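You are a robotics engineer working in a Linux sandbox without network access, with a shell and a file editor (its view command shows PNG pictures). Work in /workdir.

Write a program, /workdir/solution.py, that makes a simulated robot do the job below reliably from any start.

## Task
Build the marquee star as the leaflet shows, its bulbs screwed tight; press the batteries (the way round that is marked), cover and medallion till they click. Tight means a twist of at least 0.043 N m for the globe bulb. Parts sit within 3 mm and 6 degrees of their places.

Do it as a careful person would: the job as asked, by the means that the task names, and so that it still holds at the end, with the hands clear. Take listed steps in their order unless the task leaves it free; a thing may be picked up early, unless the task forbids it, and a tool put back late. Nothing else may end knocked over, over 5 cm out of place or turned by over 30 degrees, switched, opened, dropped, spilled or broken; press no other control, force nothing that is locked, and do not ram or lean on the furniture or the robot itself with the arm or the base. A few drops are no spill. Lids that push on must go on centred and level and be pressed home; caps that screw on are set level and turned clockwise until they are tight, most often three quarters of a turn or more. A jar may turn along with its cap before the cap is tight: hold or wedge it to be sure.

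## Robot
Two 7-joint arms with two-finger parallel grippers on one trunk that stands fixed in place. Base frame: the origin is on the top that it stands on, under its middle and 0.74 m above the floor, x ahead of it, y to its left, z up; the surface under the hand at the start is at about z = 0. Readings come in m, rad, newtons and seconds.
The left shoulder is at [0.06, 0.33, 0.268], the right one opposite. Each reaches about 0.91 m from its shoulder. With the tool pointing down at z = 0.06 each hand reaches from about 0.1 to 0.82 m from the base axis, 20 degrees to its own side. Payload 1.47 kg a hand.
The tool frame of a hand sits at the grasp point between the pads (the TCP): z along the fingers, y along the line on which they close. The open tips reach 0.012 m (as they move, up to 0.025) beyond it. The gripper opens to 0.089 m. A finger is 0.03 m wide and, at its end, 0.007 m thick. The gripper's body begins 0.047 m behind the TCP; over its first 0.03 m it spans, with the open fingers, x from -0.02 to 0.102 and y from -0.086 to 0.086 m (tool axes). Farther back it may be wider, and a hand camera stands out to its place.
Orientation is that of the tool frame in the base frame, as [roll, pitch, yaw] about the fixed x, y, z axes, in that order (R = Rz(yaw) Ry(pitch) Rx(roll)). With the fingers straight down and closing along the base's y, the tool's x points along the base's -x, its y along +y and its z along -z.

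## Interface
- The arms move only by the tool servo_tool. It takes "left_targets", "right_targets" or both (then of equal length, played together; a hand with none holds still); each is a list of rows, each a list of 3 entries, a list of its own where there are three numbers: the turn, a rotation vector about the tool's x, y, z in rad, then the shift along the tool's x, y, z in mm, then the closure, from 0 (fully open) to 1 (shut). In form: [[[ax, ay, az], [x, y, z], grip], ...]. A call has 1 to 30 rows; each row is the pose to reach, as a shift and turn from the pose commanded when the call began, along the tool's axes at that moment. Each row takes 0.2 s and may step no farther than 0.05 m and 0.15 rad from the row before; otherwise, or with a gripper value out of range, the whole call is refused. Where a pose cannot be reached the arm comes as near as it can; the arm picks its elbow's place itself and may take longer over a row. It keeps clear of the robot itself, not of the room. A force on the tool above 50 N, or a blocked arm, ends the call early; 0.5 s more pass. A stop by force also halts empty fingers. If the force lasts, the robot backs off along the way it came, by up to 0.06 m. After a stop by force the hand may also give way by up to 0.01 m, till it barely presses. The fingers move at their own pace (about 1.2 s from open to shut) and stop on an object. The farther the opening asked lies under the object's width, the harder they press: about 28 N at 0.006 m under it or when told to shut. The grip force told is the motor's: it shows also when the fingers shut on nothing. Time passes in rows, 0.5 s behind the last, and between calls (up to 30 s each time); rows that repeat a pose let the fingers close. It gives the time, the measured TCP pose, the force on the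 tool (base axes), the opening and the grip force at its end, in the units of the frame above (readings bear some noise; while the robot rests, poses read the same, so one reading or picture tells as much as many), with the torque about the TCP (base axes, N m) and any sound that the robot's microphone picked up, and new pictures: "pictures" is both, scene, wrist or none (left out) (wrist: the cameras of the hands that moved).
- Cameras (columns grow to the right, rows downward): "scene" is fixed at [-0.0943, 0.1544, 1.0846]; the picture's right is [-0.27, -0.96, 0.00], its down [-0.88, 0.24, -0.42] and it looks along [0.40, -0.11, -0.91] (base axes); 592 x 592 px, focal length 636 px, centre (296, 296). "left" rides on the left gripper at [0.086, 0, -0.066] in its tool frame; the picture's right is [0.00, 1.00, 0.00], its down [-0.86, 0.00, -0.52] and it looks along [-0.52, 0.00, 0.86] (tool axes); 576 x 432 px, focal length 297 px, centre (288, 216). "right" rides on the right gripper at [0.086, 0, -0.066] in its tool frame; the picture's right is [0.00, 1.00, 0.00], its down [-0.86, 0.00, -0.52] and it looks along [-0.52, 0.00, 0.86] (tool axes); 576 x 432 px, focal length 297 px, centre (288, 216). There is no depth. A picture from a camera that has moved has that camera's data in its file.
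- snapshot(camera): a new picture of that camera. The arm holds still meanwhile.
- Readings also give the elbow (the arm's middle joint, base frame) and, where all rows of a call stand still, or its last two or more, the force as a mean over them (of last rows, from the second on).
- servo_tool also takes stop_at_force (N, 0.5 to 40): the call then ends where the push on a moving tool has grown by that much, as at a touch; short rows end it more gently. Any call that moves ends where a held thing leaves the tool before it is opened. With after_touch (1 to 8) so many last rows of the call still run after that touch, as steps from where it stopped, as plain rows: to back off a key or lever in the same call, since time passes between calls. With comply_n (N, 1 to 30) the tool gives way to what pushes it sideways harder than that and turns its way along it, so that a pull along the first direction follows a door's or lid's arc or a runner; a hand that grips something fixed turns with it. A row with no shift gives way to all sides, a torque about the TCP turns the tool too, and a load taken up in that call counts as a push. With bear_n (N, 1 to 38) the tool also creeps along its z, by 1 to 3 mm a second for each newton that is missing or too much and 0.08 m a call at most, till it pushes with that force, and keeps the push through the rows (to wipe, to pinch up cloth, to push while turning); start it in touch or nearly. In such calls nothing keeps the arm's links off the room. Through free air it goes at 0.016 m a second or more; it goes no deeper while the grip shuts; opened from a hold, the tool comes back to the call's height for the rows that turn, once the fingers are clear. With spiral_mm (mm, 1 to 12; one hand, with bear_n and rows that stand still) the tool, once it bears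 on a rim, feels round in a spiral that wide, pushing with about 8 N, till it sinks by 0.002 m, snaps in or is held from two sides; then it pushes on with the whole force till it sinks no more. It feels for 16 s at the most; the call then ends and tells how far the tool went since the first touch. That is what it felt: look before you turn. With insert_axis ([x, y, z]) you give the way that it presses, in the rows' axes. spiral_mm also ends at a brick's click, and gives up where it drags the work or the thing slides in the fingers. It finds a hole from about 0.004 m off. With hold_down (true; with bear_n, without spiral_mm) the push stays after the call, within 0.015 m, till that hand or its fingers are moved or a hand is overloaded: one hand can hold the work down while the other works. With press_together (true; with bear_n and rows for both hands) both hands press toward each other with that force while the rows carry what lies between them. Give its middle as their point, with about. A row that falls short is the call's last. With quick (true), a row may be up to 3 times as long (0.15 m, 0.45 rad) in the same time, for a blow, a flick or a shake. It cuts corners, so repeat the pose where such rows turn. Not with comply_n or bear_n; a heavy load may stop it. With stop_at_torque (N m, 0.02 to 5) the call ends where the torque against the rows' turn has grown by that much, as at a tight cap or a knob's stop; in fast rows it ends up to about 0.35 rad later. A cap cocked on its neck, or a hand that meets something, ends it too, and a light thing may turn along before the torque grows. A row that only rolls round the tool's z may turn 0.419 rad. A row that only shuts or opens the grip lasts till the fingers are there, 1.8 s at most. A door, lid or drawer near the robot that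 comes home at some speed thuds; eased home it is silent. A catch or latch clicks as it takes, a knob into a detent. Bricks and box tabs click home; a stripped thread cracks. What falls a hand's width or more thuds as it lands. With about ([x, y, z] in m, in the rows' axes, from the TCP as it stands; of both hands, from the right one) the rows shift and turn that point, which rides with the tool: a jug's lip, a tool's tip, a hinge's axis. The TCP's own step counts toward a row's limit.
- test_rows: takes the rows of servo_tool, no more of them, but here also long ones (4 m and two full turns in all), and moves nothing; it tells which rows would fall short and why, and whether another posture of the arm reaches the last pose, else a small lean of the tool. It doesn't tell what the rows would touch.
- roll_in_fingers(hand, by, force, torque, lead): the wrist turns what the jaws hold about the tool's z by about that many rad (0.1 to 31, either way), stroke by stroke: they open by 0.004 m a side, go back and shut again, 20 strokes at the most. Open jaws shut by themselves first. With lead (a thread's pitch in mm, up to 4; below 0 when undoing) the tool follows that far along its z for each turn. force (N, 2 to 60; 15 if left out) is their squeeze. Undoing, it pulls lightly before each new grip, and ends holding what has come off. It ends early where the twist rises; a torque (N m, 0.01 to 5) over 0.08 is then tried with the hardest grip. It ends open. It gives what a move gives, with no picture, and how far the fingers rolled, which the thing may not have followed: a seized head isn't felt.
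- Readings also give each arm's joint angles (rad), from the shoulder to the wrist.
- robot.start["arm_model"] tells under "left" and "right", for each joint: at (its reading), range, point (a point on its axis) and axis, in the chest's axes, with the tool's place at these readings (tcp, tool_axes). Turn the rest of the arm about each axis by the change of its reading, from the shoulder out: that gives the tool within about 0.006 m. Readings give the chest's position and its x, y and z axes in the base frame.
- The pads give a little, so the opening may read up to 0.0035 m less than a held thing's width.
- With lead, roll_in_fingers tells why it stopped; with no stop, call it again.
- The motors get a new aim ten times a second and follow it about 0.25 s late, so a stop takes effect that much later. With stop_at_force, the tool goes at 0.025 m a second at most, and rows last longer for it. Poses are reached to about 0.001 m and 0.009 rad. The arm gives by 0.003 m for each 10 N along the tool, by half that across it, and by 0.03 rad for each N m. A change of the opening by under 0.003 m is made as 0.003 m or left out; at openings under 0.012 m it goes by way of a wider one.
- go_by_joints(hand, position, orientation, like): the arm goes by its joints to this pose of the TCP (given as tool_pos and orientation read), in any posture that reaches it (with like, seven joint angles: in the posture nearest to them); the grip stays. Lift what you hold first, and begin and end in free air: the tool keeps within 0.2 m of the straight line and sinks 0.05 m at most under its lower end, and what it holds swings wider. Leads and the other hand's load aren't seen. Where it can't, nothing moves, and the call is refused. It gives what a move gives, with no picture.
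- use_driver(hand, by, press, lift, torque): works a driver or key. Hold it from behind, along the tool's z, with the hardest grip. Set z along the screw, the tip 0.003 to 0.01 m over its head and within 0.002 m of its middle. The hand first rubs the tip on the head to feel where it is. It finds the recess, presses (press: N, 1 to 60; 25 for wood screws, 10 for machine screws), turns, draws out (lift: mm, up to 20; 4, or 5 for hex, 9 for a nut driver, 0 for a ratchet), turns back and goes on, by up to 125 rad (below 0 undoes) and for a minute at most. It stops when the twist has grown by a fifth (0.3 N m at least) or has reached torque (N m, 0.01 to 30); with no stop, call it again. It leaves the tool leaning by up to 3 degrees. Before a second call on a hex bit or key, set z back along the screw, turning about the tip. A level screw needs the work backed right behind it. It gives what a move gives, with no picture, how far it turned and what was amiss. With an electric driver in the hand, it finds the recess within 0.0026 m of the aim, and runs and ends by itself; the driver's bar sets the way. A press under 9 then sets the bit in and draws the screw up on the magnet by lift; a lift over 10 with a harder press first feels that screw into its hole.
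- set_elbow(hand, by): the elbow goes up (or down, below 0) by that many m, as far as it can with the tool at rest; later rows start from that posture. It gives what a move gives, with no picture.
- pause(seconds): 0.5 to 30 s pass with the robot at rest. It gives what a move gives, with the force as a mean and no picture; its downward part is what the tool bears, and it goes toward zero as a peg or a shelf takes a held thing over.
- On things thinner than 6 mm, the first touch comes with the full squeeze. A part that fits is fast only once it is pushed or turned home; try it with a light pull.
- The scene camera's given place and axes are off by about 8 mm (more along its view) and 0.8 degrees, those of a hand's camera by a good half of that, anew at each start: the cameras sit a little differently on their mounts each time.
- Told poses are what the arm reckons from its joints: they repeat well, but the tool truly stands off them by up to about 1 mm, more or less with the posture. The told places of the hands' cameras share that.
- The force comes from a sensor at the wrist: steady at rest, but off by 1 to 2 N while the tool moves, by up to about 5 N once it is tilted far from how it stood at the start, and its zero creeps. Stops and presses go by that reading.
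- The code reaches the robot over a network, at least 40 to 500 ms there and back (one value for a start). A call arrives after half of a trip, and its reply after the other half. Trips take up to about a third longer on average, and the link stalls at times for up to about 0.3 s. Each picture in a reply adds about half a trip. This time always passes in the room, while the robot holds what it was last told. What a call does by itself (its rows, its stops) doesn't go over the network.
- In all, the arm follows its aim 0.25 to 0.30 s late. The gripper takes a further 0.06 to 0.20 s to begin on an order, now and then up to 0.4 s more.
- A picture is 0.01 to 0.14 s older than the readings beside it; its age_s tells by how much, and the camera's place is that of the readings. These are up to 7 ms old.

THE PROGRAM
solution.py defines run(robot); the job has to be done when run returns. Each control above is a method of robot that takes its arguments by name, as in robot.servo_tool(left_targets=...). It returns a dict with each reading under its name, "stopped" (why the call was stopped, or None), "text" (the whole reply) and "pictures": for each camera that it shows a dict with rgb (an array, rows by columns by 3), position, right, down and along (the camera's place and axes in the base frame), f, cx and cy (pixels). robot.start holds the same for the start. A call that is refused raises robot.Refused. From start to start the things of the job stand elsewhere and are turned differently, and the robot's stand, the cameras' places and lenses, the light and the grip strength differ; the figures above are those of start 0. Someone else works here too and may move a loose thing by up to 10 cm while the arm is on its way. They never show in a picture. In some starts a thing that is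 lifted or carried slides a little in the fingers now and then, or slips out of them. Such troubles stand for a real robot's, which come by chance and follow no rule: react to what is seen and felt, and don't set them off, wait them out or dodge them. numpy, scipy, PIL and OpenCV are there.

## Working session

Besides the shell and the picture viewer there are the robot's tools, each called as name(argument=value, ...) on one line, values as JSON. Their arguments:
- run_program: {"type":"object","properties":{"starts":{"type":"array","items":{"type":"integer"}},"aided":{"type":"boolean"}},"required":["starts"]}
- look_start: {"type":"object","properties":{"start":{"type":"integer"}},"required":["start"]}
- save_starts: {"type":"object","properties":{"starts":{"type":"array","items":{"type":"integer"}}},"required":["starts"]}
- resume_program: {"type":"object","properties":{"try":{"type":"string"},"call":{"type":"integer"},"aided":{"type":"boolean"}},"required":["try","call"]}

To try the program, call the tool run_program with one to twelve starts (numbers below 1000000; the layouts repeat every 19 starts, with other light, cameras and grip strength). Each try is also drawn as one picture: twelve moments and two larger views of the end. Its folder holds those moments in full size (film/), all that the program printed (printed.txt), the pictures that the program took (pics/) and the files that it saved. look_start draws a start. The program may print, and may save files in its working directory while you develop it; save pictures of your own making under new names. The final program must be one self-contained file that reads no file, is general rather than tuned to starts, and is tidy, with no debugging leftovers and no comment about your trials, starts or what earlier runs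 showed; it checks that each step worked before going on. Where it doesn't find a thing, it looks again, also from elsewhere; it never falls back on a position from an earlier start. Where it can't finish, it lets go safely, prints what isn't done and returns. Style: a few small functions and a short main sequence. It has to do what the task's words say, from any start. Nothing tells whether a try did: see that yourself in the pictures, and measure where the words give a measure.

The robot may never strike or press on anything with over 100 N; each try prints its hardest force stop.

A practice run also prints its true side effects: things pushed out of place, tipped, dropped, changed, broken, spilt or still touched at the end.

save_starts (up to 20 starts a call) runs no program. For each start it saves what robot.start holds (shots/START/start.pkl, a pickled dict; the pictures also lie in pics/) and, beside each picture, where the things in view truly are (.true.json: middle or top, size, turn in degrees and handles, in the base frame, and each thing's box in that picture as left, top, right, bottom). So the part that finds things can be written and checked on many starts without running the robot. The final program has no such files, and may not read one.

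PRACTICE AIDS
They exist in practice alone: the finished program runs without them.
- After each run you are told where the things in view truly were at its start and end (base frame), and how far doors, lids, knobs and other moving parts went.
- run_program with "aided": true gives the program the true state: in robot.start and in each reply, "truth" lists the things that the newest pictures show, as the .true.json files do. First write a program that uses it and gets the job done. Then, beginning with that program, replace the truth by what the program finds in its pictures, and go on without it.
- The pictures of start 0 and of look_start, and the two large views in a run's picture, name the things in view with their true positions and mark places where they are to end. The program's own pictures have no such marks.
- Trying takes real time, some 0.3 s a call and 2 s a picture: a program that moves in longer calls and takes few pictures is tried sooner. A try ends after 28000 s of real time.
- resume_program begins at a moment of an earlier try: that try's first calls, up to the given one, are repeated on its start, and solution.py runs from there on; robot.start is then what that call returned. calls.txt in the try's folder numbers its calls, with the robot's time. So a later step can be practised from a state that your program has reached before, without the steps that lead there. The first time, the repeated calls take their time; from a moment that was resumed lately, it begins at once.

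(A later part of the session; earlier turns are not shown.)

```bash
cd /workdir && cat src/f_world.py
```

```text
# ---------------------------------------------------------------- finding things

NEEDED = ((FACE, 1), (HOLDER, 1), (REST, 1), (BATTERY, 2), (COVER, 1), (MEDALLION, 1), (BULB, 5))
SURVEY = ((0.54, 0.15, 1.6, 0.13), (0.47, 0.16, 1.7, 0.6), (0.42, 0.28, 2.3, 0.6), (0.18, 0.15, -1.3, 0.4))
SECOND_LOOK = ((0.3, 0.08, -0.9, 0.0), (0.43, 0.1, 0.0, 0.3), (0.34, 0.26, 1.4, 0.45))


class World:
    """The arms and what is known to lie around them."""

    def __init__(self, robot):
        self.robot, self.arms = robot, [Arm(robot, "left"), Arm(robot, "right")]
        self.things, self.handled, self.table, self.covered, self.shell = [], set(), None, None, None
        self.bounds, self.beside = np.array([[0, 0, -1, -0.29]]), np.zeros((0, 4))
        self.random = np.random.default_rng(0)

    def other(self, arm):
        return self.arms[1 - self.arms.index(arm)]

    def clicked(self):
        return any(arm.clicked for arm in self.arms)

    def forget_barred(self):
        for arm in self.arms:
            arm.barred.clear()

    def all(self, kind):
        return [thing for thing in self.things if thing.kind is kind]

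    def obstacles(self, arm, ignore=(), parked=False):
        """Spheres to keep clear of, each with a margin: the robot won't go close to itself."""
        other = self.other(arm)
        robot = np.vstack([POST, arm.pedestal, other.body(PARKED if parked else other.joints)])
        things = [spheres(thing.solid()) for thing in self.things if thing not in (arm.load, *ignore)]
        return np.vstack([spheres(robot, 0.02), spheres(self.beside), *things])

    def on_table(self, step, centre=(0.4, 0), radius=1.0, margin=0.0):
        points = grid(*(middle + np.arange(-radius, radius, step) for middle in centre[:2]), 0)
        return points[(points[:, :2] @ self.table[:, :2].T + self.table[:, 2]).max(1) < -margin]

    def places(self, kind, centre=(0.4, 0), radius=1.1):
        """Where a loose thing may have its origin: on the table, on flat things or in a seat."""
        points = self.on_table(kind.step, centre, radius, kind.margin)
        if kind not in (LEAFLET, SHELL, HOLDER, REST, FACE):
            flat = [thing.solid() for thing in self.things if thing.kind in (HOLDER, REST)]
            flat += [Thing(FACE, self.shell.pose @ seat).solid() for seat in self.shell.seats(FACE)]
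            for solid in flat:
                gaps, nearest = KDTree(solid[:, :2]).query(points[:, :2], distance_upper_bound=0.007)
                points[np.isfinite(gaps), 2] = solid[nearest[np.isfinite(gaps)], 2]
        points[:, 2] += kind.height
        if kind is BULB:
            points = np.vstack([points, *(spot(holder.pose @ STANDS) for holder in self.all(HOLDER))])
        if kind in SEATS:
            points = np.vstack([points, spot(self.shell.pose @ SEATS[kind])])
        return points[norm(points[:, :2] - centre[:2], axis=1) < radius]

    def stance(self, globe):
        """The direction of the stem if a bulb with its globe there stands in the holder or in a socket."""
        seats = np.vstack([self.shell.pose @ SEATS[BULB], *(holder.pose @ STANDS for holder in self.all(HOLDER))])
        offsets = spot(seats) - globe
        for offset in offsets[(norm(offsets[:, :2], axis=1) < 0.014) & (abs(offsets[:, 2] + 0.001) < 0.007)]:
            return unit(np.append(offset[:2] * ramp(norm(offset[:2]), 0.0015, 0.003), -0.028))
        return None

    def taken(self, kind, but=None):
        """The origins of the known things of a kind, loose or mounted."""
        return np.array([(9, 9, 9), *(spot(thing.pose) for thing in self.all(kind) if thing is not but),
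                         *(spot(self.shell.pose @ seat) for seat in self.shell.seats(kind))])

    def mask(self, view):
        trunks = [arm.body(arm.joints)[:len(arm.pedestal) + UPPER_ARM] for arm in self.arms]
        view.hide_spheres(np.vstack([POST, *trunks]) - (0, 0, 0, 0.002))
        for leaflet in self.all(LEAFLET):
            view.hide(leaflet.solid()[:, :3])
        return view

    def look(self, arm):
        """A new picture. What the hand holds is measured in it and then masked."""
        view = View(self.robot.snapshot(camera=arm.name)["pictures"][arm.name], arm)
        if arm.load:
            measure_hold(arm, view)
            view.hide_spheres(arm.load.solid() + (0, 0, 0, 0.005))
        return self.mask(view)


def measure_hold(arm, view):
    """Finds how the load sits between the fingers now; it may have slid or swung since it was gripped."""
    arm.check_load()
    kind, pose = arm.load.kind, arm.pose @ arm.gripped
    shape, spread = GLOBE_ALONE if kind is BULB else kind, (0.002, 0.0004, 0.002, 0.006, 0.06, 0.04)
    pose, support = refine([view], shape, pose, spread, arm.pose)
    if support < 0.8:
        spread = np.array([0.003, 0.0005, 0.004, 0.03, 0.08, 0.08]) * ((1, 1, 1, 0, 0, 0) if kind is BULB else 1)
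        starts = nudged(arm.pose @ arm.hold, arm.pose, np.random.default_rng(0).normal(size=(40, 6)) * spread)
        fits = [refine([view], shape, start, spread, arm.pose, (12, 8, 5, 3, 2, 2)) for start in starts]
        slid, better = max(fits, key=lambda fit: fit[1] - 20 * apart(pose, fit[0]))
        if better > support + 0.1:
            pose, support, arm.gripped = slid, better, inv(arm.pose) @ slid
    if support < 0.35:
        raise Setback(f"can't make out the {kind.name} in the fingers")
    if kind is BULB:
        pose = held_stem(view, pose)
    arm.load.pose, arm.hold = pose, inv(arm.pose) @ pose


def oriented(views, thing, pose):
    """Of the poses with that outline, the one whose marks show, or else the nearest to the thing's last one."""
    twins = pose @ thing.kind.twins
    scores = np.maximum(likeness(views, thing.marks, twins), 0.55) if thing.marks else 0
    return twins[np.argmax(scores - 0.01 * norm(rotvec(inv(thing.pose) @ twins), axis=1))]


def outline(world, views, thing, pose, doubt):
    """Fits the thing's edges near the pose; returns the pose and the share of the edges that agree."""
    kind = thing.kind
    if kind is BULB:
        pose, support = refine(views, GLOBE_ALONE, pose, (doubt, doubt, 0.001, 0, 0, 0), reaches=(10, 6, 3, 2))
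        stem = world.stance(spot(pose))
        if stem is None:
            lying = DIRECTIONS[DIRECTIONS[:, 2] > -0.72]
            unlikely = 0.1 * abs(lying[:, 2] + 0.39).clip(0, 0.8) + 0.06 * norm(lying - thing.pose[:3, 2], axis=1)
            pose = find_stem(views, pose, lying, -unlikely)
            stem = pose[:3, 2]
        return pointing(spot(pose), stem), support
    spread = (doubt, doubt, 0.0007, 0.003, 0.003, 0.1 * (kind is not MEDALLION))
    fitted, support = refine(views, kind, pose, spread, reaches=(12, 8, 5, 3, 2, 2))
    if kind is BATTERY:
        rough = settle(views, kind.probes, pose, (doubt, doubt, 0, 0, 0, 0.1))[0]
        rough = slid(pose, refine(views, WRAPPER, rough, spread, reaches=(12, 8, 5))[0])
        fits = (fitted, support), refine(views, kind, rough, spread, reaches=(3, 2, 2))
        fitted, support = max(fits, key=lambda fit: fit[1] + likeness(views, kind.probes, fit[0]))
    if kind is COVER and spot(pose)[2] < 0.003 and open_ends(views, fitted) < -0.015:
        fitted, support = refine(views, kind, fitted @ turn(z=np.pi / 2), spread)
    return slid(pose, fitted), support


def recognise(world, thing, view):
    """Finds the thing in the view, where it was or up to 0.14 m from there; returns whether it did."""
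    pose, support = outline(world, [view], thing, thing.pose, 0.004)
    if support < 0.6:
        found = search([view], thing.kind, world.places(thing.kind, spot(thing.pose), 0.14), 1, world.taken(thing.kind, thing))
        for guess, score in (entry for entry in found if entry[1] > 0.5):
            other, better = outline(world, [view], thing, oriented([view], thing, guess), 0.004)
            if better > support and (norm(spot(other) - spot(thing.pose)) < 0.02 or better > 0.7 and score > 0.65):
                pose, support = other, better
    if support >= 0.55:
        thing.pose = pose
    return support >= 0.55


def locate(world, arm, thing):
    """Looks at the thing from where the hand is, then from higher up and other sides; returns the view."""
    yaw = heading(arm.pose @ DOWN)
    for height, around_by in ((0.16, 0), (0.22, 2.1), (0.22, -2.1), (None, None)):
        view = world.look(arm)
        if recognise(world, thing, view):
            return view
        if height:
            vantage(world, arm, spot(thing.pose), height, yaw + around_by)
    raise Setback(f"the {thing.kind.name} is not where it was")


def go_close(world, thing, yaw):
    """Takes an open hand close over the thing, for a slanting view if it can get there; returns the arm."""
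    top = np.append(spot(thing.pose)[:2], thing.solid()[:, 2].max())
    arms = sorted(world.arms, key=lambda arm: abs(norm(top - arm.chain.shoulder) - 0.5))
    for tilts, arm in product(((0, -0.3), (0.3, 0.6)), arms):
        with suppress(Setback):
            vantage(world, arm, top, 0.07, heading(thing.pose) + yaw, tilts)
            arm.set_opening(FULL_OPENING)
            return arm
    raise Setback(f"can't get a look at the {thing.kind.name}")


def inspect(world, thing, yaw=0.0):
    return locate(world, go_close(world, thing, yaw), thing)


def look_around(world, stations):
    views = []
    for arm, side in zip(world.arms, (1, -1)):
        for x, y, yaw, lean in stations:
            pose = viewpoint((x, side * y, 0.5), side * yaw, lean)
            if travel(world, arm, pose, pose):
                views.append(world.look(arm))
    return views


def find_one(world, views, kind):
    found = search(views, kind, world.places(kind), 4)
    if not found or found[0][1] < 0.6:
        raise Setback(f"can't find the {kind.name}")
    return found[0][0]


def fence(world, top, axes):
    """Keeps the arms off the wall behind the table, its rail, and whatever stands on the tables to either side."""
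    back, low, high = axes[:, 0], (top @ axes).min(0), (top @ axes).max(0)
    world.bounds = np.array([[0, 0, -2, -0.002], [-1, 0, 0, 0.36], [*back, high[0] + 0.025], [*back[:2], -0.12, high[0] - 0.031]])
    beyond = np.array([0.115, 0.2, 0.29])
    block = grid(np.arange(low[0], high[0], 0.06), np.r_[low[1] - beyond, high[1] + beyond], (0.03, 0.12, 0.21))
    world.beside = spheres(block @ axes.T, 0.07)


def find_room(world, views):
    """Finds the table and the leaflet, which stands at its back."""
    x, y = np.arange(-0.3, 1.1, 0.01), np.arange(-1, 1, 0.01)
    cells = grid(x, y, 0)
    green = share(views, "table", cells).reshape(len(y), len(x)) > 0.6
    labels = ndimage.label(ndimage.binary_opening(green, iterations=2))[0].ravel()
    top = cells[labels == np.bincount(labels)[1:].argmax() + 1]
    world.table, world.covered = ConvexHull(top[:, :2]).equations, cells[~green.ravel()]
    leaflet = find_one(world, views, LEAFLET)
    world.things = [Thing(LEAFLET, leaflet)]
    axes = (leaflet @ turn(z=np.linspace(-0.45, 0.45, 91)))[:, :3, :3]
    fence(world, top, axes[np.ptp(top @ axes[..., :2], axis=1).prod(1).argmin()])
    for view in views:
        world.mask(view)


def find_shell(world, views):
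    pose = find_one(world, views, SHELL)
    world.shell = world.shell or Thing(SHELL, pose)
    world.shell.pose = oriented(views, world.shell, pose)
    world.things = [*world.all(LEAFLET), world.shell]


def candidates(world, views, kind, count):
    """Things of a kind with how well their colours and edges fit; if it has been handled, also fallen over."""
    for posture in POSTURES.get(kind, [kind]) if kind in world.handled else [kind]:
        for pose, _ in search(views, posture, world.places(posture), count, world.taken(kind)):
            for guess in [oriented(views, Thing(kind, pose), pose)] if posture is kind else pose @ turn(z=around(4)):
                thing, score = Thing(posture, guess), likeness(views, posture.probes, guess)
                if score > 0.62:
                    thing.pose, support = outline(world, views, thing, guess, 0.003) if kind.edges else (guess, 0.55)
                    yield score + support / 2, thing


def askew(world, views, kind):
    """Parts of a kind that may have fallen into the shell and lie at any slant, with how well they fit."""
    span, rolls = np.arange(-0.07, 0.07, kind.step), kind is not BATTERY
    places = grid(span, span, spot(SEATS[kind])[0, 2] + np.array([-0.008, 0.003, 0.014])) + spot(world.shell.pose)
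    leans = combine(turn(z=(0, np.pi / 2) if kind is COVER else 0), turn(y=(0, 0.35, -0.35)))
    spread = np.array([0.004, 0.004, 0.004, 0.2 * rolls, 0.2, 0.1])
    for posture in POSTURES.get(kind, [kind]):
        for guess in (guess for pose, _ in search(views, posture, places) for guess in pose @ leans):
            guess = settle(views, posture.probes, guess, spread, guess)[0]
            pose, support = refine(views, posture, guess, 0.6 * spread, guess, (12, 8, 5, 3, 2, 2))
            if norm(world.taken(kind) - spot(pose), axis=1).min() > 0.012:
                yield likeness(views, posture.probes, pose) + support / 2, Thing(posture, pose)


def best_of(rated, count):
    """So many of the things that fit well, the best ones that lie apart."""
    found = []
    for merit, thing in sorted(rated if count else [], key=lambda entry: -entry[0]):
        if merit > 1 and all(norm(spot(thing.pose) - spot(other.pose)) > 0.02 for other in found):
            found.append(thing)
    return found[:count]


def find_parts(world, views):
    """Finds what is still loose; returns whether all of it was found."""
    world.things, complete = [*world.all(LEAFLET), world.shell], True
    for kind, count in NEEDED:
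        count -= len(world.shell.seats(kind))
        found = best_of(candidates(world, views, kind, count), count)
        world.things += found
        complete &= len(found) == count
    return complete


def examine(world, kind):
    """Tells from close by how the loose parts of a kind lie, on the table or in the shell."""
    loose, count = [thing for thing in world.things if thing.kind.name == kind.name], len(SEATS[kind]) - len(world.shell.seats(kind))
    outside = [thing for thing in loose if norm(spot(thing.pose) - spot(world.shell.pose)) > 0.07]
    views = [world.look(go_close(world, thing, yaw)) for thing in (world.shell, *outside) for yaw in around(4)]
    world.things = [thing for thing in world.things if thing not in loose]
    world.things += best_of([*candidates(world, views, kind, count), *askew(world, views, kind)], count) or loose


def calibrate(world, arm):
    """Finds how the arm's camera really sits, from views of the shell's rim with the wrist turned."""
    shell, views = world.shell, []
    first = np.arctan2(*(spot(shell.pose) - arm.chain.shoulder)[1::-1])
    for yaw, height in zip(first + np.array([0.7, 2.3, 3.9, 5.5]), (0.17, 0.11, 0.17, 0.11)):
        vantage(world, arm, spot(shell.pose @ shift(z=0.042)), height, yaw)
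        views.append(world.look(arm))
    guess = settle(views, SHELL.probes, shell.pose, (0.008, 0.008, 0, 0, 0, 0.05))[0]

    def placed(change):
        return guess @ frame((*change[6:8], 0), (0, 0, change[8]))

    change, support = fit_edges(
        views, SHELL, lambda change: [inv(view.told @ frame(change[:3], change[3:6])) @ placed(change) for view in views],
        (*[0.005] * 3, *[0.012] * 3, 0.006, 0.006, 0.05), (20, 14, 10, 7, 5, 3, 2, 2))
    if support < 0.7:
        raise Setback("the views of the shell don't agree")
    arm.mount, arm.doubt = frame(change[:3], change[3:6]), 0.001
    shell.pose = oriented(views, shell, placed(change))


def survey(world, stations):
    """Finds everything anew with the hands' cameras; the first time, also calibrates them."""
    views = look_around(world, stations)
    if not world.all(LEAFLET):
        find_room(world, views)
    find_shell(world, views)
    for arm in reversed(world.arms):
        if arm.doubt > 0.001:
            calibrate(world, arm)
    if not find_parts(world, views) and stations == SURVEY:
        find_parts(world, views + look_around(world, SECOND_LOOK))
```

```bash
cd /workdir && cat src/g_handling.py src/h_job.py
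```

```text
# ---------------------------------------------------------------- picking and placing

HOVER = 0.07
MIDDLE = np.array([0.33, 0, 0])     # where both hands work best
EASY, FAIR = 3.5, 5.6   # the costs up to which a grip and its seat leave the arm ample and fair room
LYING = 1.97            # the angle from straight up of the stem of a bulb that rests on its globe and its tip


def standing(thing):
    return slant(thing.pose) < 0.45


def leaning(tilts, opening):
    """Tool poses, leaning back toward x by those angles, with the lowest part of the fingertips at the origin."""
    return (shift(z=(0.015 - 0.013 * abs(tilts)) * abs(np.sin(tilts))) @ turn(y=tilts) @ DOWN
            @ shift(x=0.013 * tilts, z=-fingertip(opening)))


def grips(thing):
    """Tool poses that grip the thing."""
    kind, stem = thing.kind, thing.pose[:3, 2]
    if kind is BULB:
        depth = shift(z=-kind.tips - fingertip(kind.width))
        if standing(thing):
            return combine(aimed(frame(spot(thing.pose)) @ DOWN, stem), turn(z=around(12)), depth)
        yaws = np.array([0, .26, -.26, .52, -.52, .8, -.8, 1.57, -1.57, 2.35, -2.35, 2.75, -2.75, np.pi])
        tilts = np.array([-.25, 0, .25, .5, .65, .8, .95, 1.1])
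        return combine(frame(spot(thing.pose)), turn(z=np.arctan2(-stem[1], -stem[0]) + yaws),
                       shift(z=0.006 * abs(np.sin(tilts))) @ turn(y=tilts), DOWN, depth)
    tilts = np.array([tilt for tilt in (0, .25, -.25, .5, -.5, .7, -.7, .9, -.9, 1.1, -1.1) if abs(tilt) <= kind.tilt])
    flat = thing.pose if slant(kind.rest) < 0.1 else thing.pose @ kind.rest     # on edge, it is gripped as if upright
    along = (0, 0.007, -0.007, 0.014, -0.014) if kind is BATTERY else 0
    return combine(flat, shift(z=kind.tips), turn(z=around(kind.ways)), shift(x=along), leaning(tilts, kind.width))


def cramped_grips(thing):
    """Many more grips, a little off centre, shallower or askew, for a thing that has little room round it."""
    poses, middle = np.resize(grips(thing), (1500, 4, 4)), shift(z=fingertip(thing.kind.width) + min(0, thing.kind.tips))
    along, deeper, roll, yaw = (np.random.default_rng(0).uniform(-1, 1, (1500, 4)) * thing.kind.leeway).T
    return poses @ middle @ turn(x=roll, z=yaw) @ shift(x=along, z=deeper) @ inv(middle)


def approach(grip, height=HOVER):
    """The tool pose that much higher than the grip, on the way in to it: midway between straight down and straight ahead."""
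    back = height / (1 + np.cos(slant(grip)))
    return shift(z=back) @ grip @ shift(z=-back)


def seat_costs(world, arm, thing, tools):
    return rate(world, arm, tools, thing.kind.width + 0.008, [thing], shift(z=HOVER) @ tools) + 0.6 * slant(tools) ** 2


def best_grip(world, thing, seats, poses, opening, limit):
    """The arm, the grip and the opening that best take the thing to one of the seats; None if all cost over the limit."""
    if thing.kind is BULB:
        poses = poses[hand_clearance(poses, BULB.width + 0.004, spheres(thing.solid()[2:]), np.zeros((0, 4))) > 0.001]
    if thing.kind is BULB and slant(seats[0]) < 0.45:      # to find a hole, the camera has to see the stem
        poses = poses[unit(spot(poses @ CAMERA) - spot(thing.pose)) @ thing.pose[:3, 2] > -0.75]
    if thing.kind is COVER and spot(seats)[0, 2] > 0.005:  # in the shell there is room for fingers only at its skirts
        poses = poses[abs(poses[:, :3, 1] @ thing.pose[:3, 1]) > 0.5]
    tools = (seats @ inv(thing.pose))[None] @ poses[:, None]
    least, options = slant(tools).min(1, initial=np.pi), []
    for arm in world.arms:
        costs = rate(world, arm, poses, opening, [thing], approach(poses)) + 0.5 * ~arm.is_at(approach(poses))
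        costs += 20 * norm((spot(poses) - spot(thing.pose))[:, :2], axis=1)
        options += [(costs[i] + 0.7 * least[i] + 1.2 * least[i] ** 2, costs[i], arm, i) for i in np.flatnonzero(costs < limit)]
    found = []
    for bound, cost, arm, index in sorted(options, key=lambda option: option[0])[:150]:
        if len(found) == 8 or bound > limit or any(total < bound + 0.2 for total, _ in found):
            break
        cost += seat_costs(world, arm, thing, tools[index]).min()
        if cost < limit:
            found.append((cost, (arm, poses[index], opening)))
    return min(found, key=lambda entry: entry[0])[1] if found else None


def choose(world, thing, seats, limit):
    choice = best_grip(world, thing, seats, grips(thing), thing.kind.width + 0.014, limit)
    if choice or limit <= EASY:
        return choice
    return best_grip(world, thing, seats, cramped_grips(thing), thing.kind.width + 0.009, limit)


def close_on(world, arm, thing, grip):
    """Goes straight in to the grip and shuts the fingers if the thing is still there; else comes back out."""
    opening, expected = arm.opening, thing.pose
    arm.reach(approach(grip, 0.045))
    blocked = arm.move(grip, pace=0.005, stop_at_force=4)
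    if recognise(world, thing, world.look(arm)) and not thing.has_left(expected) and not blocked:
        arm.set_opening(0)
        if abs(arm.width - thing.kind.width) < 0.003:
            hold = inv(arm.pose) @ thing.pose
            arm.load, arm.clicked, world.other(arm).clicked = thing, False, False
            arm.gripped = arm.hold = shift(y=-hold[1, 3]) @ hold
            world.handled.add(thing.kind)
            return True
        arm.set_opening(opening)
    arm.reach(approach(grip))
    return False


def grasp(world, thing, seats, limit=np.inf):
    """Grips the thing so that it can go on to one of the seats; returns the arm, or None if there is no such grip."""
    seen = False
    for _ in range(12):
        choice = choose(world, thing, seats, limit)
        if choice is None:
            break
        arm, grip, opening, expected = *choice, thing.pose
        ready = seen and arm.is_at(approach(grip))
        arm.set_opening(opening)
        if travel(world, arm, approach(grip), grip):
            if ready and close_on(world, arm, thing, grip):
                return arm
            locate(world, arm, thing)
            seen = True
            if ready and not thing.has_left(expected):
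                arm.barred.append(grip)
    return None


def lift(arm):
    """Lifts the load clear: straight out of a hole, else back the way that the hand came."""
    start = arm.aim
    arm.reach(shift(z=0.012) @ start, pace=0.004, stop_at_force=8)
    arm.reach(approach(start))


def line_up(world, arm, base, seats):
    """Brings the load just over the best of the seats, which are given in the base's frame; returns that seat.

    The load may hide the base there; then the hand looks at the base from aside once.
    """
    located = False
    for _ in range(6):
        tools = base.pose @ seats @ inv(arm.hold)
        costs = seat_costs(world, arm, arm.load, tools) + 0.5 * ~arm.is_at(shift(z=HOVER) @ tools)
        seat = seats[travel_to_first(world, arm, tools, cheapest(costs), HOVER)]
        if not recognise(world, base, world.look(arm)) and not located:
            locate(world, arm, base)
        located, tool = True, base.pose @ seat @ inv(arm.hold)
        if arm.is_at(shift(z=HOVER) @ tool):
            arm.reach(shift(z=HOVER) @ tool)
            arm.reach(shift(z=0.02) @ tool, pace=0.005, stop_at_force=4)
            recognise(world, base, world.look(arm))
            if apart(tool, base.pose @ seat @ inv(arm.hold), 0.06) < 0.006:
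                return seat
            arm.reach(shift(z=HOVER) @ tool)
    raise Setback(f"can't line the {arm.load.kind.name} up")


def lower(arm, pose):
    """Lowers the load onto the pose until it touches; returns how high over it that was."""
    tool = pose @ inv(arm.hold) @ inv(arm.pose) @ arm.aim
    if not arm.move(shift(z=0.015) @ tool, pace=0.005, stop_at_force=3):
        arm.move(shift(z=-0.007) @ tool, pace=0.0015, stop_at_force=3)
    arm.check_load()
    arm.load.pose = arm.pose @ arm.hold
    return spot(arm.load.pose)[2] - spot(pose)[2]


def feel_in(arm):
    """Bears on the load where it has touched and feels round until it slides in; returns how far it sank."""
    start = arm.pose
    arm.play(np.tile(arm.aim, (5, 1, 1)), bear_n=8, spiral_mm=2.5, insert_axis=list(-arm.aim[2, :3]))
    arm.check_load()
    arm.aim, arm.load.pose = arm.pose, arm.pose @ arm.hold
    return spot(start)[2] - spot(arm.pose)[2]


def set_in(world, arm, base, seats, slack):
    """Sets the load into one of the seats; a touch more than the slack over it, or none, means that it has missed.

    After a miss it tries a little to each side or, with the snug medallion, feels round; and then it looks again.
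    """
    snug = arm.load.kind is MEDALLION
    for _ in range(4):
        seat = line_up(world, arm, base, seats)
        for offset in [np.zeros(3), *ring(0.0016, 0, 5)[[0, 2, 4, 1, 3]]][:1 if snug else 6]:
            height = lower(arm, frame(offset) @ base.pose @ seat)
            if snug and height > slack:
                height -= feel_in(arm)
            if -0.0055 < height < slack:
                return seat
            arm.rise(max(0.006, 0.018 - height))
            if height < 0:
                break
        arm.rise(HOVER - 0.018)
    raise Setback(f"the {arm.load.kind.name} does not go into its place")


def release(arm):
    thing, arm.load = arm.load, None
    if thing.kind is not BULB:
        thing.pose = slid(shift(z=spot(thing.pose)[2]), thing.pose)
    arm.set_opening(thing.kind.width + 0.008)
    arm.rise(0.06)


def free_spots(world, thing, rests):
    """Poses, spread over clear parts of the table near its middle, in which the thing touches it when it is turned so."""
    points, solid = world.on_table(0.03, MIDDLE, 0.6, 0.07), apply(rests, thing.kind.solid[:, :3])
    others = np.vstack([world.covered, *(other.solid()[:, :3] for other in world.things if other is not thing)])
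    room = KDTree(others[:, :2]).query(points[:, :2])[0] - norm(solid[..., :2], axis=-1).max()
    costs = 0.06 * norm(points - MIDDLE, axis=1) - np.minimum(room, 0.04) + (room < min(0.02, room.max() - 0.005))
    costs += 0.07 * ((points[:, 0] < 0.13) & (abs(points[:, 1]) < 0.4))
    best = [spot(thing.pose)]
    for _ in range(7):
        costs += 0.04 * (norm((points - best[-1])[:, :2], axis=1) < 0.1)
        best.append(points[costs.argmin()])
    heights = np.maximum(0, (thing.kind.solid[:, 3] - solid[..., 2]).max(-1))
    return combine(frame(best[1:]), turn(z=around(8)), shift(z=heights) @ rests)


def handy_first(world, kind, spots, order, seats):
    """The spots' numbers in that order, after those of a few from which a thing can be taken on to the seats."""
    def is_handy(there, limit):
        return best_grip(world, there, seats, grips(there), kind.width + 0.014, limit)

    limits = (EASY, FAIR, np.inf) if len(seats) else ()
    yield from islice((index for limit, index in product(limits, order) if is_handy(Thing(kind, spots[index]), limit)), 8)
    yield from order


def set_down(world, arm, spots, seats=()):
    """Sets the load down on one of the spots; if it can, on one from which it can be taken on to the seats."""
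    tools = spots @ inv(arm.hold)
    order = handy_first(world, arm.load.kind, spots, cheapest(seat_costs(world, arm, arm.load, tools)), seats)
    place = spots[travel_to_first(world, arm, tools, order, HOVER)]
    lower(arm, place)
    arm.load.pose = place
    release(arm)


def touch(world, base, pokes, part):
    """Brings shut fingers down until they touch, at the best of the poses in the base's frame; returns the arm."""
    tools = base.pose @ pokes
    costs = {arm: rate(world, arm, tools, 0, [part], shift(z=0.06) @ tools) + 0.5 * apart(arm.aim, tools, 0.3).clip(0, 1)
             for arm in world.arms}
    arm = min(costs, key=lambda hand: costs[hand].min())
    arm.set_opening(0)
    poke = pokes[travel_to_first(world, arm, tools, cheapest(costs[arm]), 0.06)]
    recognise(world, base, world.look(arm))
    arm.reach(shift(z=0.012) @ base.pose @ poke)
    arm.move(shift(z=-0.008) @ base.pose @ poke, pace=0.0015, stop_at_force=3)
    return arm


def draw_in(world, face):
    """Hooks a fingertip into one of the face's holes and draws it nearer, if nothing lies in its way."""
    pull = 0.05 * unit(MIDDLE - spot(face.pose))
    others = np.vstack([thing.solid() for thing in world.things if thing is not face])
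    if (cdist(face.solid()[:, :3] + pull, others[:, :3]) - others[:, 3]).min() > 0.015:
        yaws = np.arctan2(pull[1], pull[0]) - heading(face.pose) + np.linspace(-0.6, 0.6, 9)
        hooks = combine(frame(SOCKETS), shift(z=0.004), turn(z=yaws), leaning(np.array([0.7, 0.85, 1.0]), 0))
        arm = touch(world, face, hooks, face)
        arm.move(frame(pull) @ arm.aim, pace=0.004, stop_at_force=8)
        arm.rise(HOVER)
        locate(world, arm, face)


def shift_one(world, things, seats, limit):
    """Moves one of the things to a better spot, a bulb with its stem lowered if it can; returns whether it moved one."""
    plans = [(thing, turn(y=min(LYING, np.pi - slant(thing.pose) + 1.1))) for thing in things if thing.kind is BULB]
    plans += [(thing, turn(y=(np.pi - slant(thing.pose)) * (thing.kind is BULB))) for thing in things if not standing(thing)]
    for thing, rest in plans:
        spots = free_spots(world, thing, rest)
        arm = grasp(world, thing, spots, limit)
        if arm:
            lift(arm)
            set_down(world, arm, spots, seats)
            return True
    return False


def fetch(world, things, seats):
    """Picks up one of the things for one of the seats; one that lies awkwardly, by way of a better spot."""
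    if not things:
        raise Setback("a part is missing")
    lying = things[0].kind is BULB and not standing(things[0])
    for limit in (EASY, FAIR) * lying + (np.inf,) * 3:
        for thing in things:
            arm = grasp(world, thing, seats, limit)
            if arm:
                lift(arm)
                return arm
        if not shift_one(world, things, seats, limit) and limit > FAIR:
            for thing in things:
                with suppress(Setback):
                    (draw_in if thing.kind is FACE else inspect)(world, thing)
    world.forget_barred()
    raise Setback(f"no hand can take the {things[0].kind.name} to its place")


def tip_over(world, thing, posture):
    """Lays a part down anew in a posture that is a quarter turn from its present one."""
    steps = thing.kind.rest @ turn(z=around(thing.kind.ways)) @ inv(posture.rest)
    spots = free_spots(world, Thing(posture, thing.pose), np.eye(4))
    arm = fetch(world, [thing], combine(spots, inv(steps)))
    step = steps[slant(inv(arm.hold @ steps)).argmin()]
    arm.load = world.things[world.things.index(thing)] = Thing(posture, thing.pose @ step)
    arm.gripped = arm.hold = arm.hold @ step
    set_down(world, arm, spots, spots @ inv(posture.rest))


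def set_upright(world, kind):
    """Looks at the parts of a kind if one may have fallen, and turns it the right way up."""
    if kind in world.handled and kind is not BULB:
        examine(world, kind)
    postures = POSTURES.get(kind, [])[::-1]
    for posture, better in zip(postures, postures[1:]):
        for thing in world.all(posture):
            tip_over(world, thing, better)
# ---------------------------------------------------------------- the job

ATTEMPTS = 8
GIVE = 0.00015    # how far the tool gives sideways, for each newton
TIGHT = 0.085     # N m; twice the twist that is asked for
LEAD = 0.00033    # how far a bulb sinks, for each radian


def open_seats(shell, kind, turns):
    """The shell's empty seats for a kind of part, each at as many turns as the part may have there."""
    filled = np.array([(9, 9, 9), *map(spot, shell.seats(kind))])
    return combine(SEATS[kind][cdist(spot(SEATS[kind]), filled).min(1) > 0.02], turn(z=around(turns)))


def put_in(world, kind, turns, slack):
    """Lays a loose part into the shell and lets go of it; returns the arm, the part and its seat."""
    seats = open_seats(world.shell, kind, turns)
    arm = fetch(world, world.all(kind), world.shell.pose @ seats)
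    part, seat = arm.load, set_in(world, arm, world.shell, seats, slack)
    release(arm)
    return arm, part, seat


def mount(world, part, seat):
    world.things = [thing for thing in world.things if thing is not part]
    world.shell.mount(part.kind, seat)
    world.forget_barred()


def press_home(world, arm, part, seat, top):
    """Presses with shut fingers on the part's top, ever harder, until it clicks."""
    yaw = heading(arm.aim @ DOWN) - heading(world.shell.pose)
    pokes = frame(spot(seat) + (0, 0, top + fingertip(0))) @ turn(z=(yaw, yaw + np.pi)) @ DOWN
    arm = touch(world, world.shell, pokes, part)
    for force in (10, 16, 22, 28, 34):
        if not world.clicked():
            eased = shift(*GIVE * arm.force[:2]) @ arm.aim
            arm.play(np.tile(eased, (10, 1, 1)), bear_n=force)
    if world.clicked():
        mount(world, part, seat)
    arm.rise(HOVER)
    if not world.clicked():
        raise Setback(f"the {part.kind.name} did not click")


def fit_battery(world):
    press_home(world, *put_in(world, BATTERY, 1, 0.009), top=0.007)


def fit_cover(world):
    for cover, yaw in product(world.all(COVER), around(4)):
        if open_ends([inspect(world, cover, yaw)], cover.pose) > 0.015:
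            break
    press_home(world, *put_in(world, COVER, 2, 0.003), top=0.016)


def fit_face(world):
    mount(world, *put_in(world, FACE, 5, 0.003)[1:])


def fit_medallion(world):
    press_home(world, *put_in(world, MEDALLION, 20, 0.003), top=0.024)


def stand_bulb(world, arm=None):
    """Stands the bulb in the arm's hand, or else a lying one, in the holder, where it can be taken from straight above."""
    if not world.all(HOLDER):
        raise Setback("can't find the holder")
    holder = world.all(HOLDER)[0]
    taken = world.taken(BULB, arm and arm.load)
    stands = combine(STANDS[cdist(spot(holder.pose @ STANDS), taken).min(1) > 0.044], turn(z=around(12)))
    arm = arm or fetch(world, world.all(BULB), holder.pose @ stands)
    set_in(world, arm, holder, stands, 0.003)
    release(arm)


def free_roll(world, arm, sense):
    """How far the tool can roll on in that sense, up to 2.8 rad."""
    rolls = np.arange(1, 29) * 0.1
    gaps = hand_clearance(arm.aim @ turn(z=sense * rolls), BULB.width + 0.012, world.obstacles(arm), world.bounds)
    blocked = (gaps < min(0.005, 0.8 * gaps[0])) | (abs(arm.joints[6] + arm.chain.roll_sense * sense * rolls) > 2.9)
    return rolls[blocked].min(initial=2.9) - 0.1


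def turn_back(world, arm, socket):
    """Takes a new, upright grip on the bulb, at its middle and as far round as there is room."""
    arm.set_opening(BULB.width + 0.012)
    arm.aim = arm.pose
    arm.reach(socket @ turn(z=heading(inv(socket) @ arm.pose)) @ shift(z=-BULB.tips - fingertip(BULB.width)))
    arm.play(arm.aim @ turn(z=-free_roll(world, arm, -1) * np.arange(1, 9) / 8))
    arm.set_opening(0)
    if abs(arm.width - BULB.width) > 0.003:
        raise Setback("the bulb is not in its socket")


def screw_tight(world, arm, socket, brisk):
    """Turns the bulb clockwise, briskly by that angle and then bit by bit, until the twist is high; returns how far.

    A twist does not count while the fingers have crept down to where they may meet the shell's rim.
    """
    twists, twist, turned = [arm.twist], 0.0, 0.0
    for _ in range(200):
        low = spot(arm.pose)[2] < spot(socket)[2] + 0.006
        if twist > TIGHT and not low:
            return turned
        if low or free_roll(world, arm, 1) < 0.4 or "out of reach" in arm.reply["text"]:
            turn_back(world, arm, socket)
        start, guard = arm.pose, {"stop_at_torque": 0.1} if brisk > turned + 0.3 else {}
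        step = 0.04 if twist > 0.3 * TIGHT and not guard else 0.14
        angles = np.arange(step, max(step + 0.01, min(free_roll(world, arm, 1), brisk - turned) * bool(guard)), step)
        if arm.play(socket @ turn(z=angles) @ inv(socket) @ arm.aim, bear_n=3, **guard):
            brisk = 0
        turned += heading(inv(start) @ arm.pose)
        twist = arm.twist - np.median(twists)
        twists.append(arm.twist)
    raise Setback("the bulb does not get tight")


def fit_bulb(world):
    shell, seats = world.shell, open_seats(world.shell, BULB, 12)
    begun = [bulb for bulb in world.all(BULB) if norm(spot(shell.pose @ seats) - spot(bulb.pose), axis=1).min() < 0.014]
    arm = grasp(world, begun[0], begun[0].pose[None]) if begun else None
    if not begun:
        if not any(map(standing, world.all(BULB))):
            stand_bulb(world)
        arm = fetch(world, list(filter(standing, world.all(BULB))), shell.pose @ seats)
        set_in(world, arm, shell, shift(z=0.0035) @ seats, 0.003)
    elif arm is None:
        raise Setback("no hand can take the bulb in the socket")
    bulb, arm.load = arm.load, None
    seat = seats[norm(spot(shell.pose @ seats) - spot(bulb.pose), axis=1).argmin()]
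    world.things.remove(bulb)
    turned = screw_tight(world, arm, frame(spot(shell.pose @ seat)) @ DOWN, 0 if begun else 17)
    if min(spot(bulb.pose)[2], 0.069) - LEAD * turned > spot(seat)[2]:
        raise Setback("the bulb is stuck before it has sunk in")
    mount(world, bulb, shift(z=-0.0035) @ seat)
    arm.set_opening(BULB.width + 0.012)
    arm.rise(HOVER)


def put_away(world, arm):
    """Puts the load down: a bulb in the holder, else on a free spot, or at the worst on what is below."""
    kind = arm.load.kind
    with suppress(Setback):
        if kind is BULB:
            stand_bulb(world, arm)
    with suppress(Setback):
        if arm.holds():
            set_down(world, arm, free_spots(world, arm.load, turn(y=(LYING, 2.4)) if kind is BULB else np.eye(4)))
    for _ in range(10):
        if arm.holds() and arm.move(shift(z=-0.05) @ arm.aim, pace=0.003, stop_at_force=3):
            release(arm)


def clear_hands(world):
    """Raises the hands and puts down what they still hold."""
    for arm in world.arms:
        if arm.load:
            arm.play(np.tile(arm.aim, (6, 1, 1)))
        if not arm.holds():
            arm.load = None
            arm.set_opening(arm.opening or arm.width + 0.012)
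        if spot(arm.pose)[2] < 0.16:
            arm.move(shift(z=0.17 - spot(arm.pose)[2]) @ arm.aim, pace=0.005, stop_at_force=10)
        if arm.load:
            put_away(world, arm)


STEPS = {BATTERY: fit_battery, COVER: fit_cover, FACE: fit_face, BULB: fit_bulb, MEDALLION: fit_medallion}


def still_to_do(world):
    return [kind for kind in SEATS for _ in SEATS[kind][len(world.shell.seats(kind)) if world.shell else 0:]]


def run(robot):
    world, stations, failures = World(robot), SURVEY, []
    for arm in world.arms:
        arm.move(shift(z=max(0, 0.36 - spot(arm.pose)[2])) @ arm.pose)
    while still_to_do(world) and failures.count(len(still_to_do(world))) < ATTEMPTS:
        try:
            clear_hands(world)
            survey(world, stations)
            set_upright(world, still_to_do(world)[0])
            for kind in still_to_do(world):
                STEPS[kind](world)
        except (Setback, robot.Refused) as trouble:
            print("Setback:", trouble)
            stations = SURVEY + SECOND_LOOK
            failures.append(len(still_to_do(world)))
    with suppress(Setback, robot.Refused):
        clear_hands(world)
    print("Not done:", ", ".join(kind.name for kind in still_to_do(world)) or "nothing")
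```

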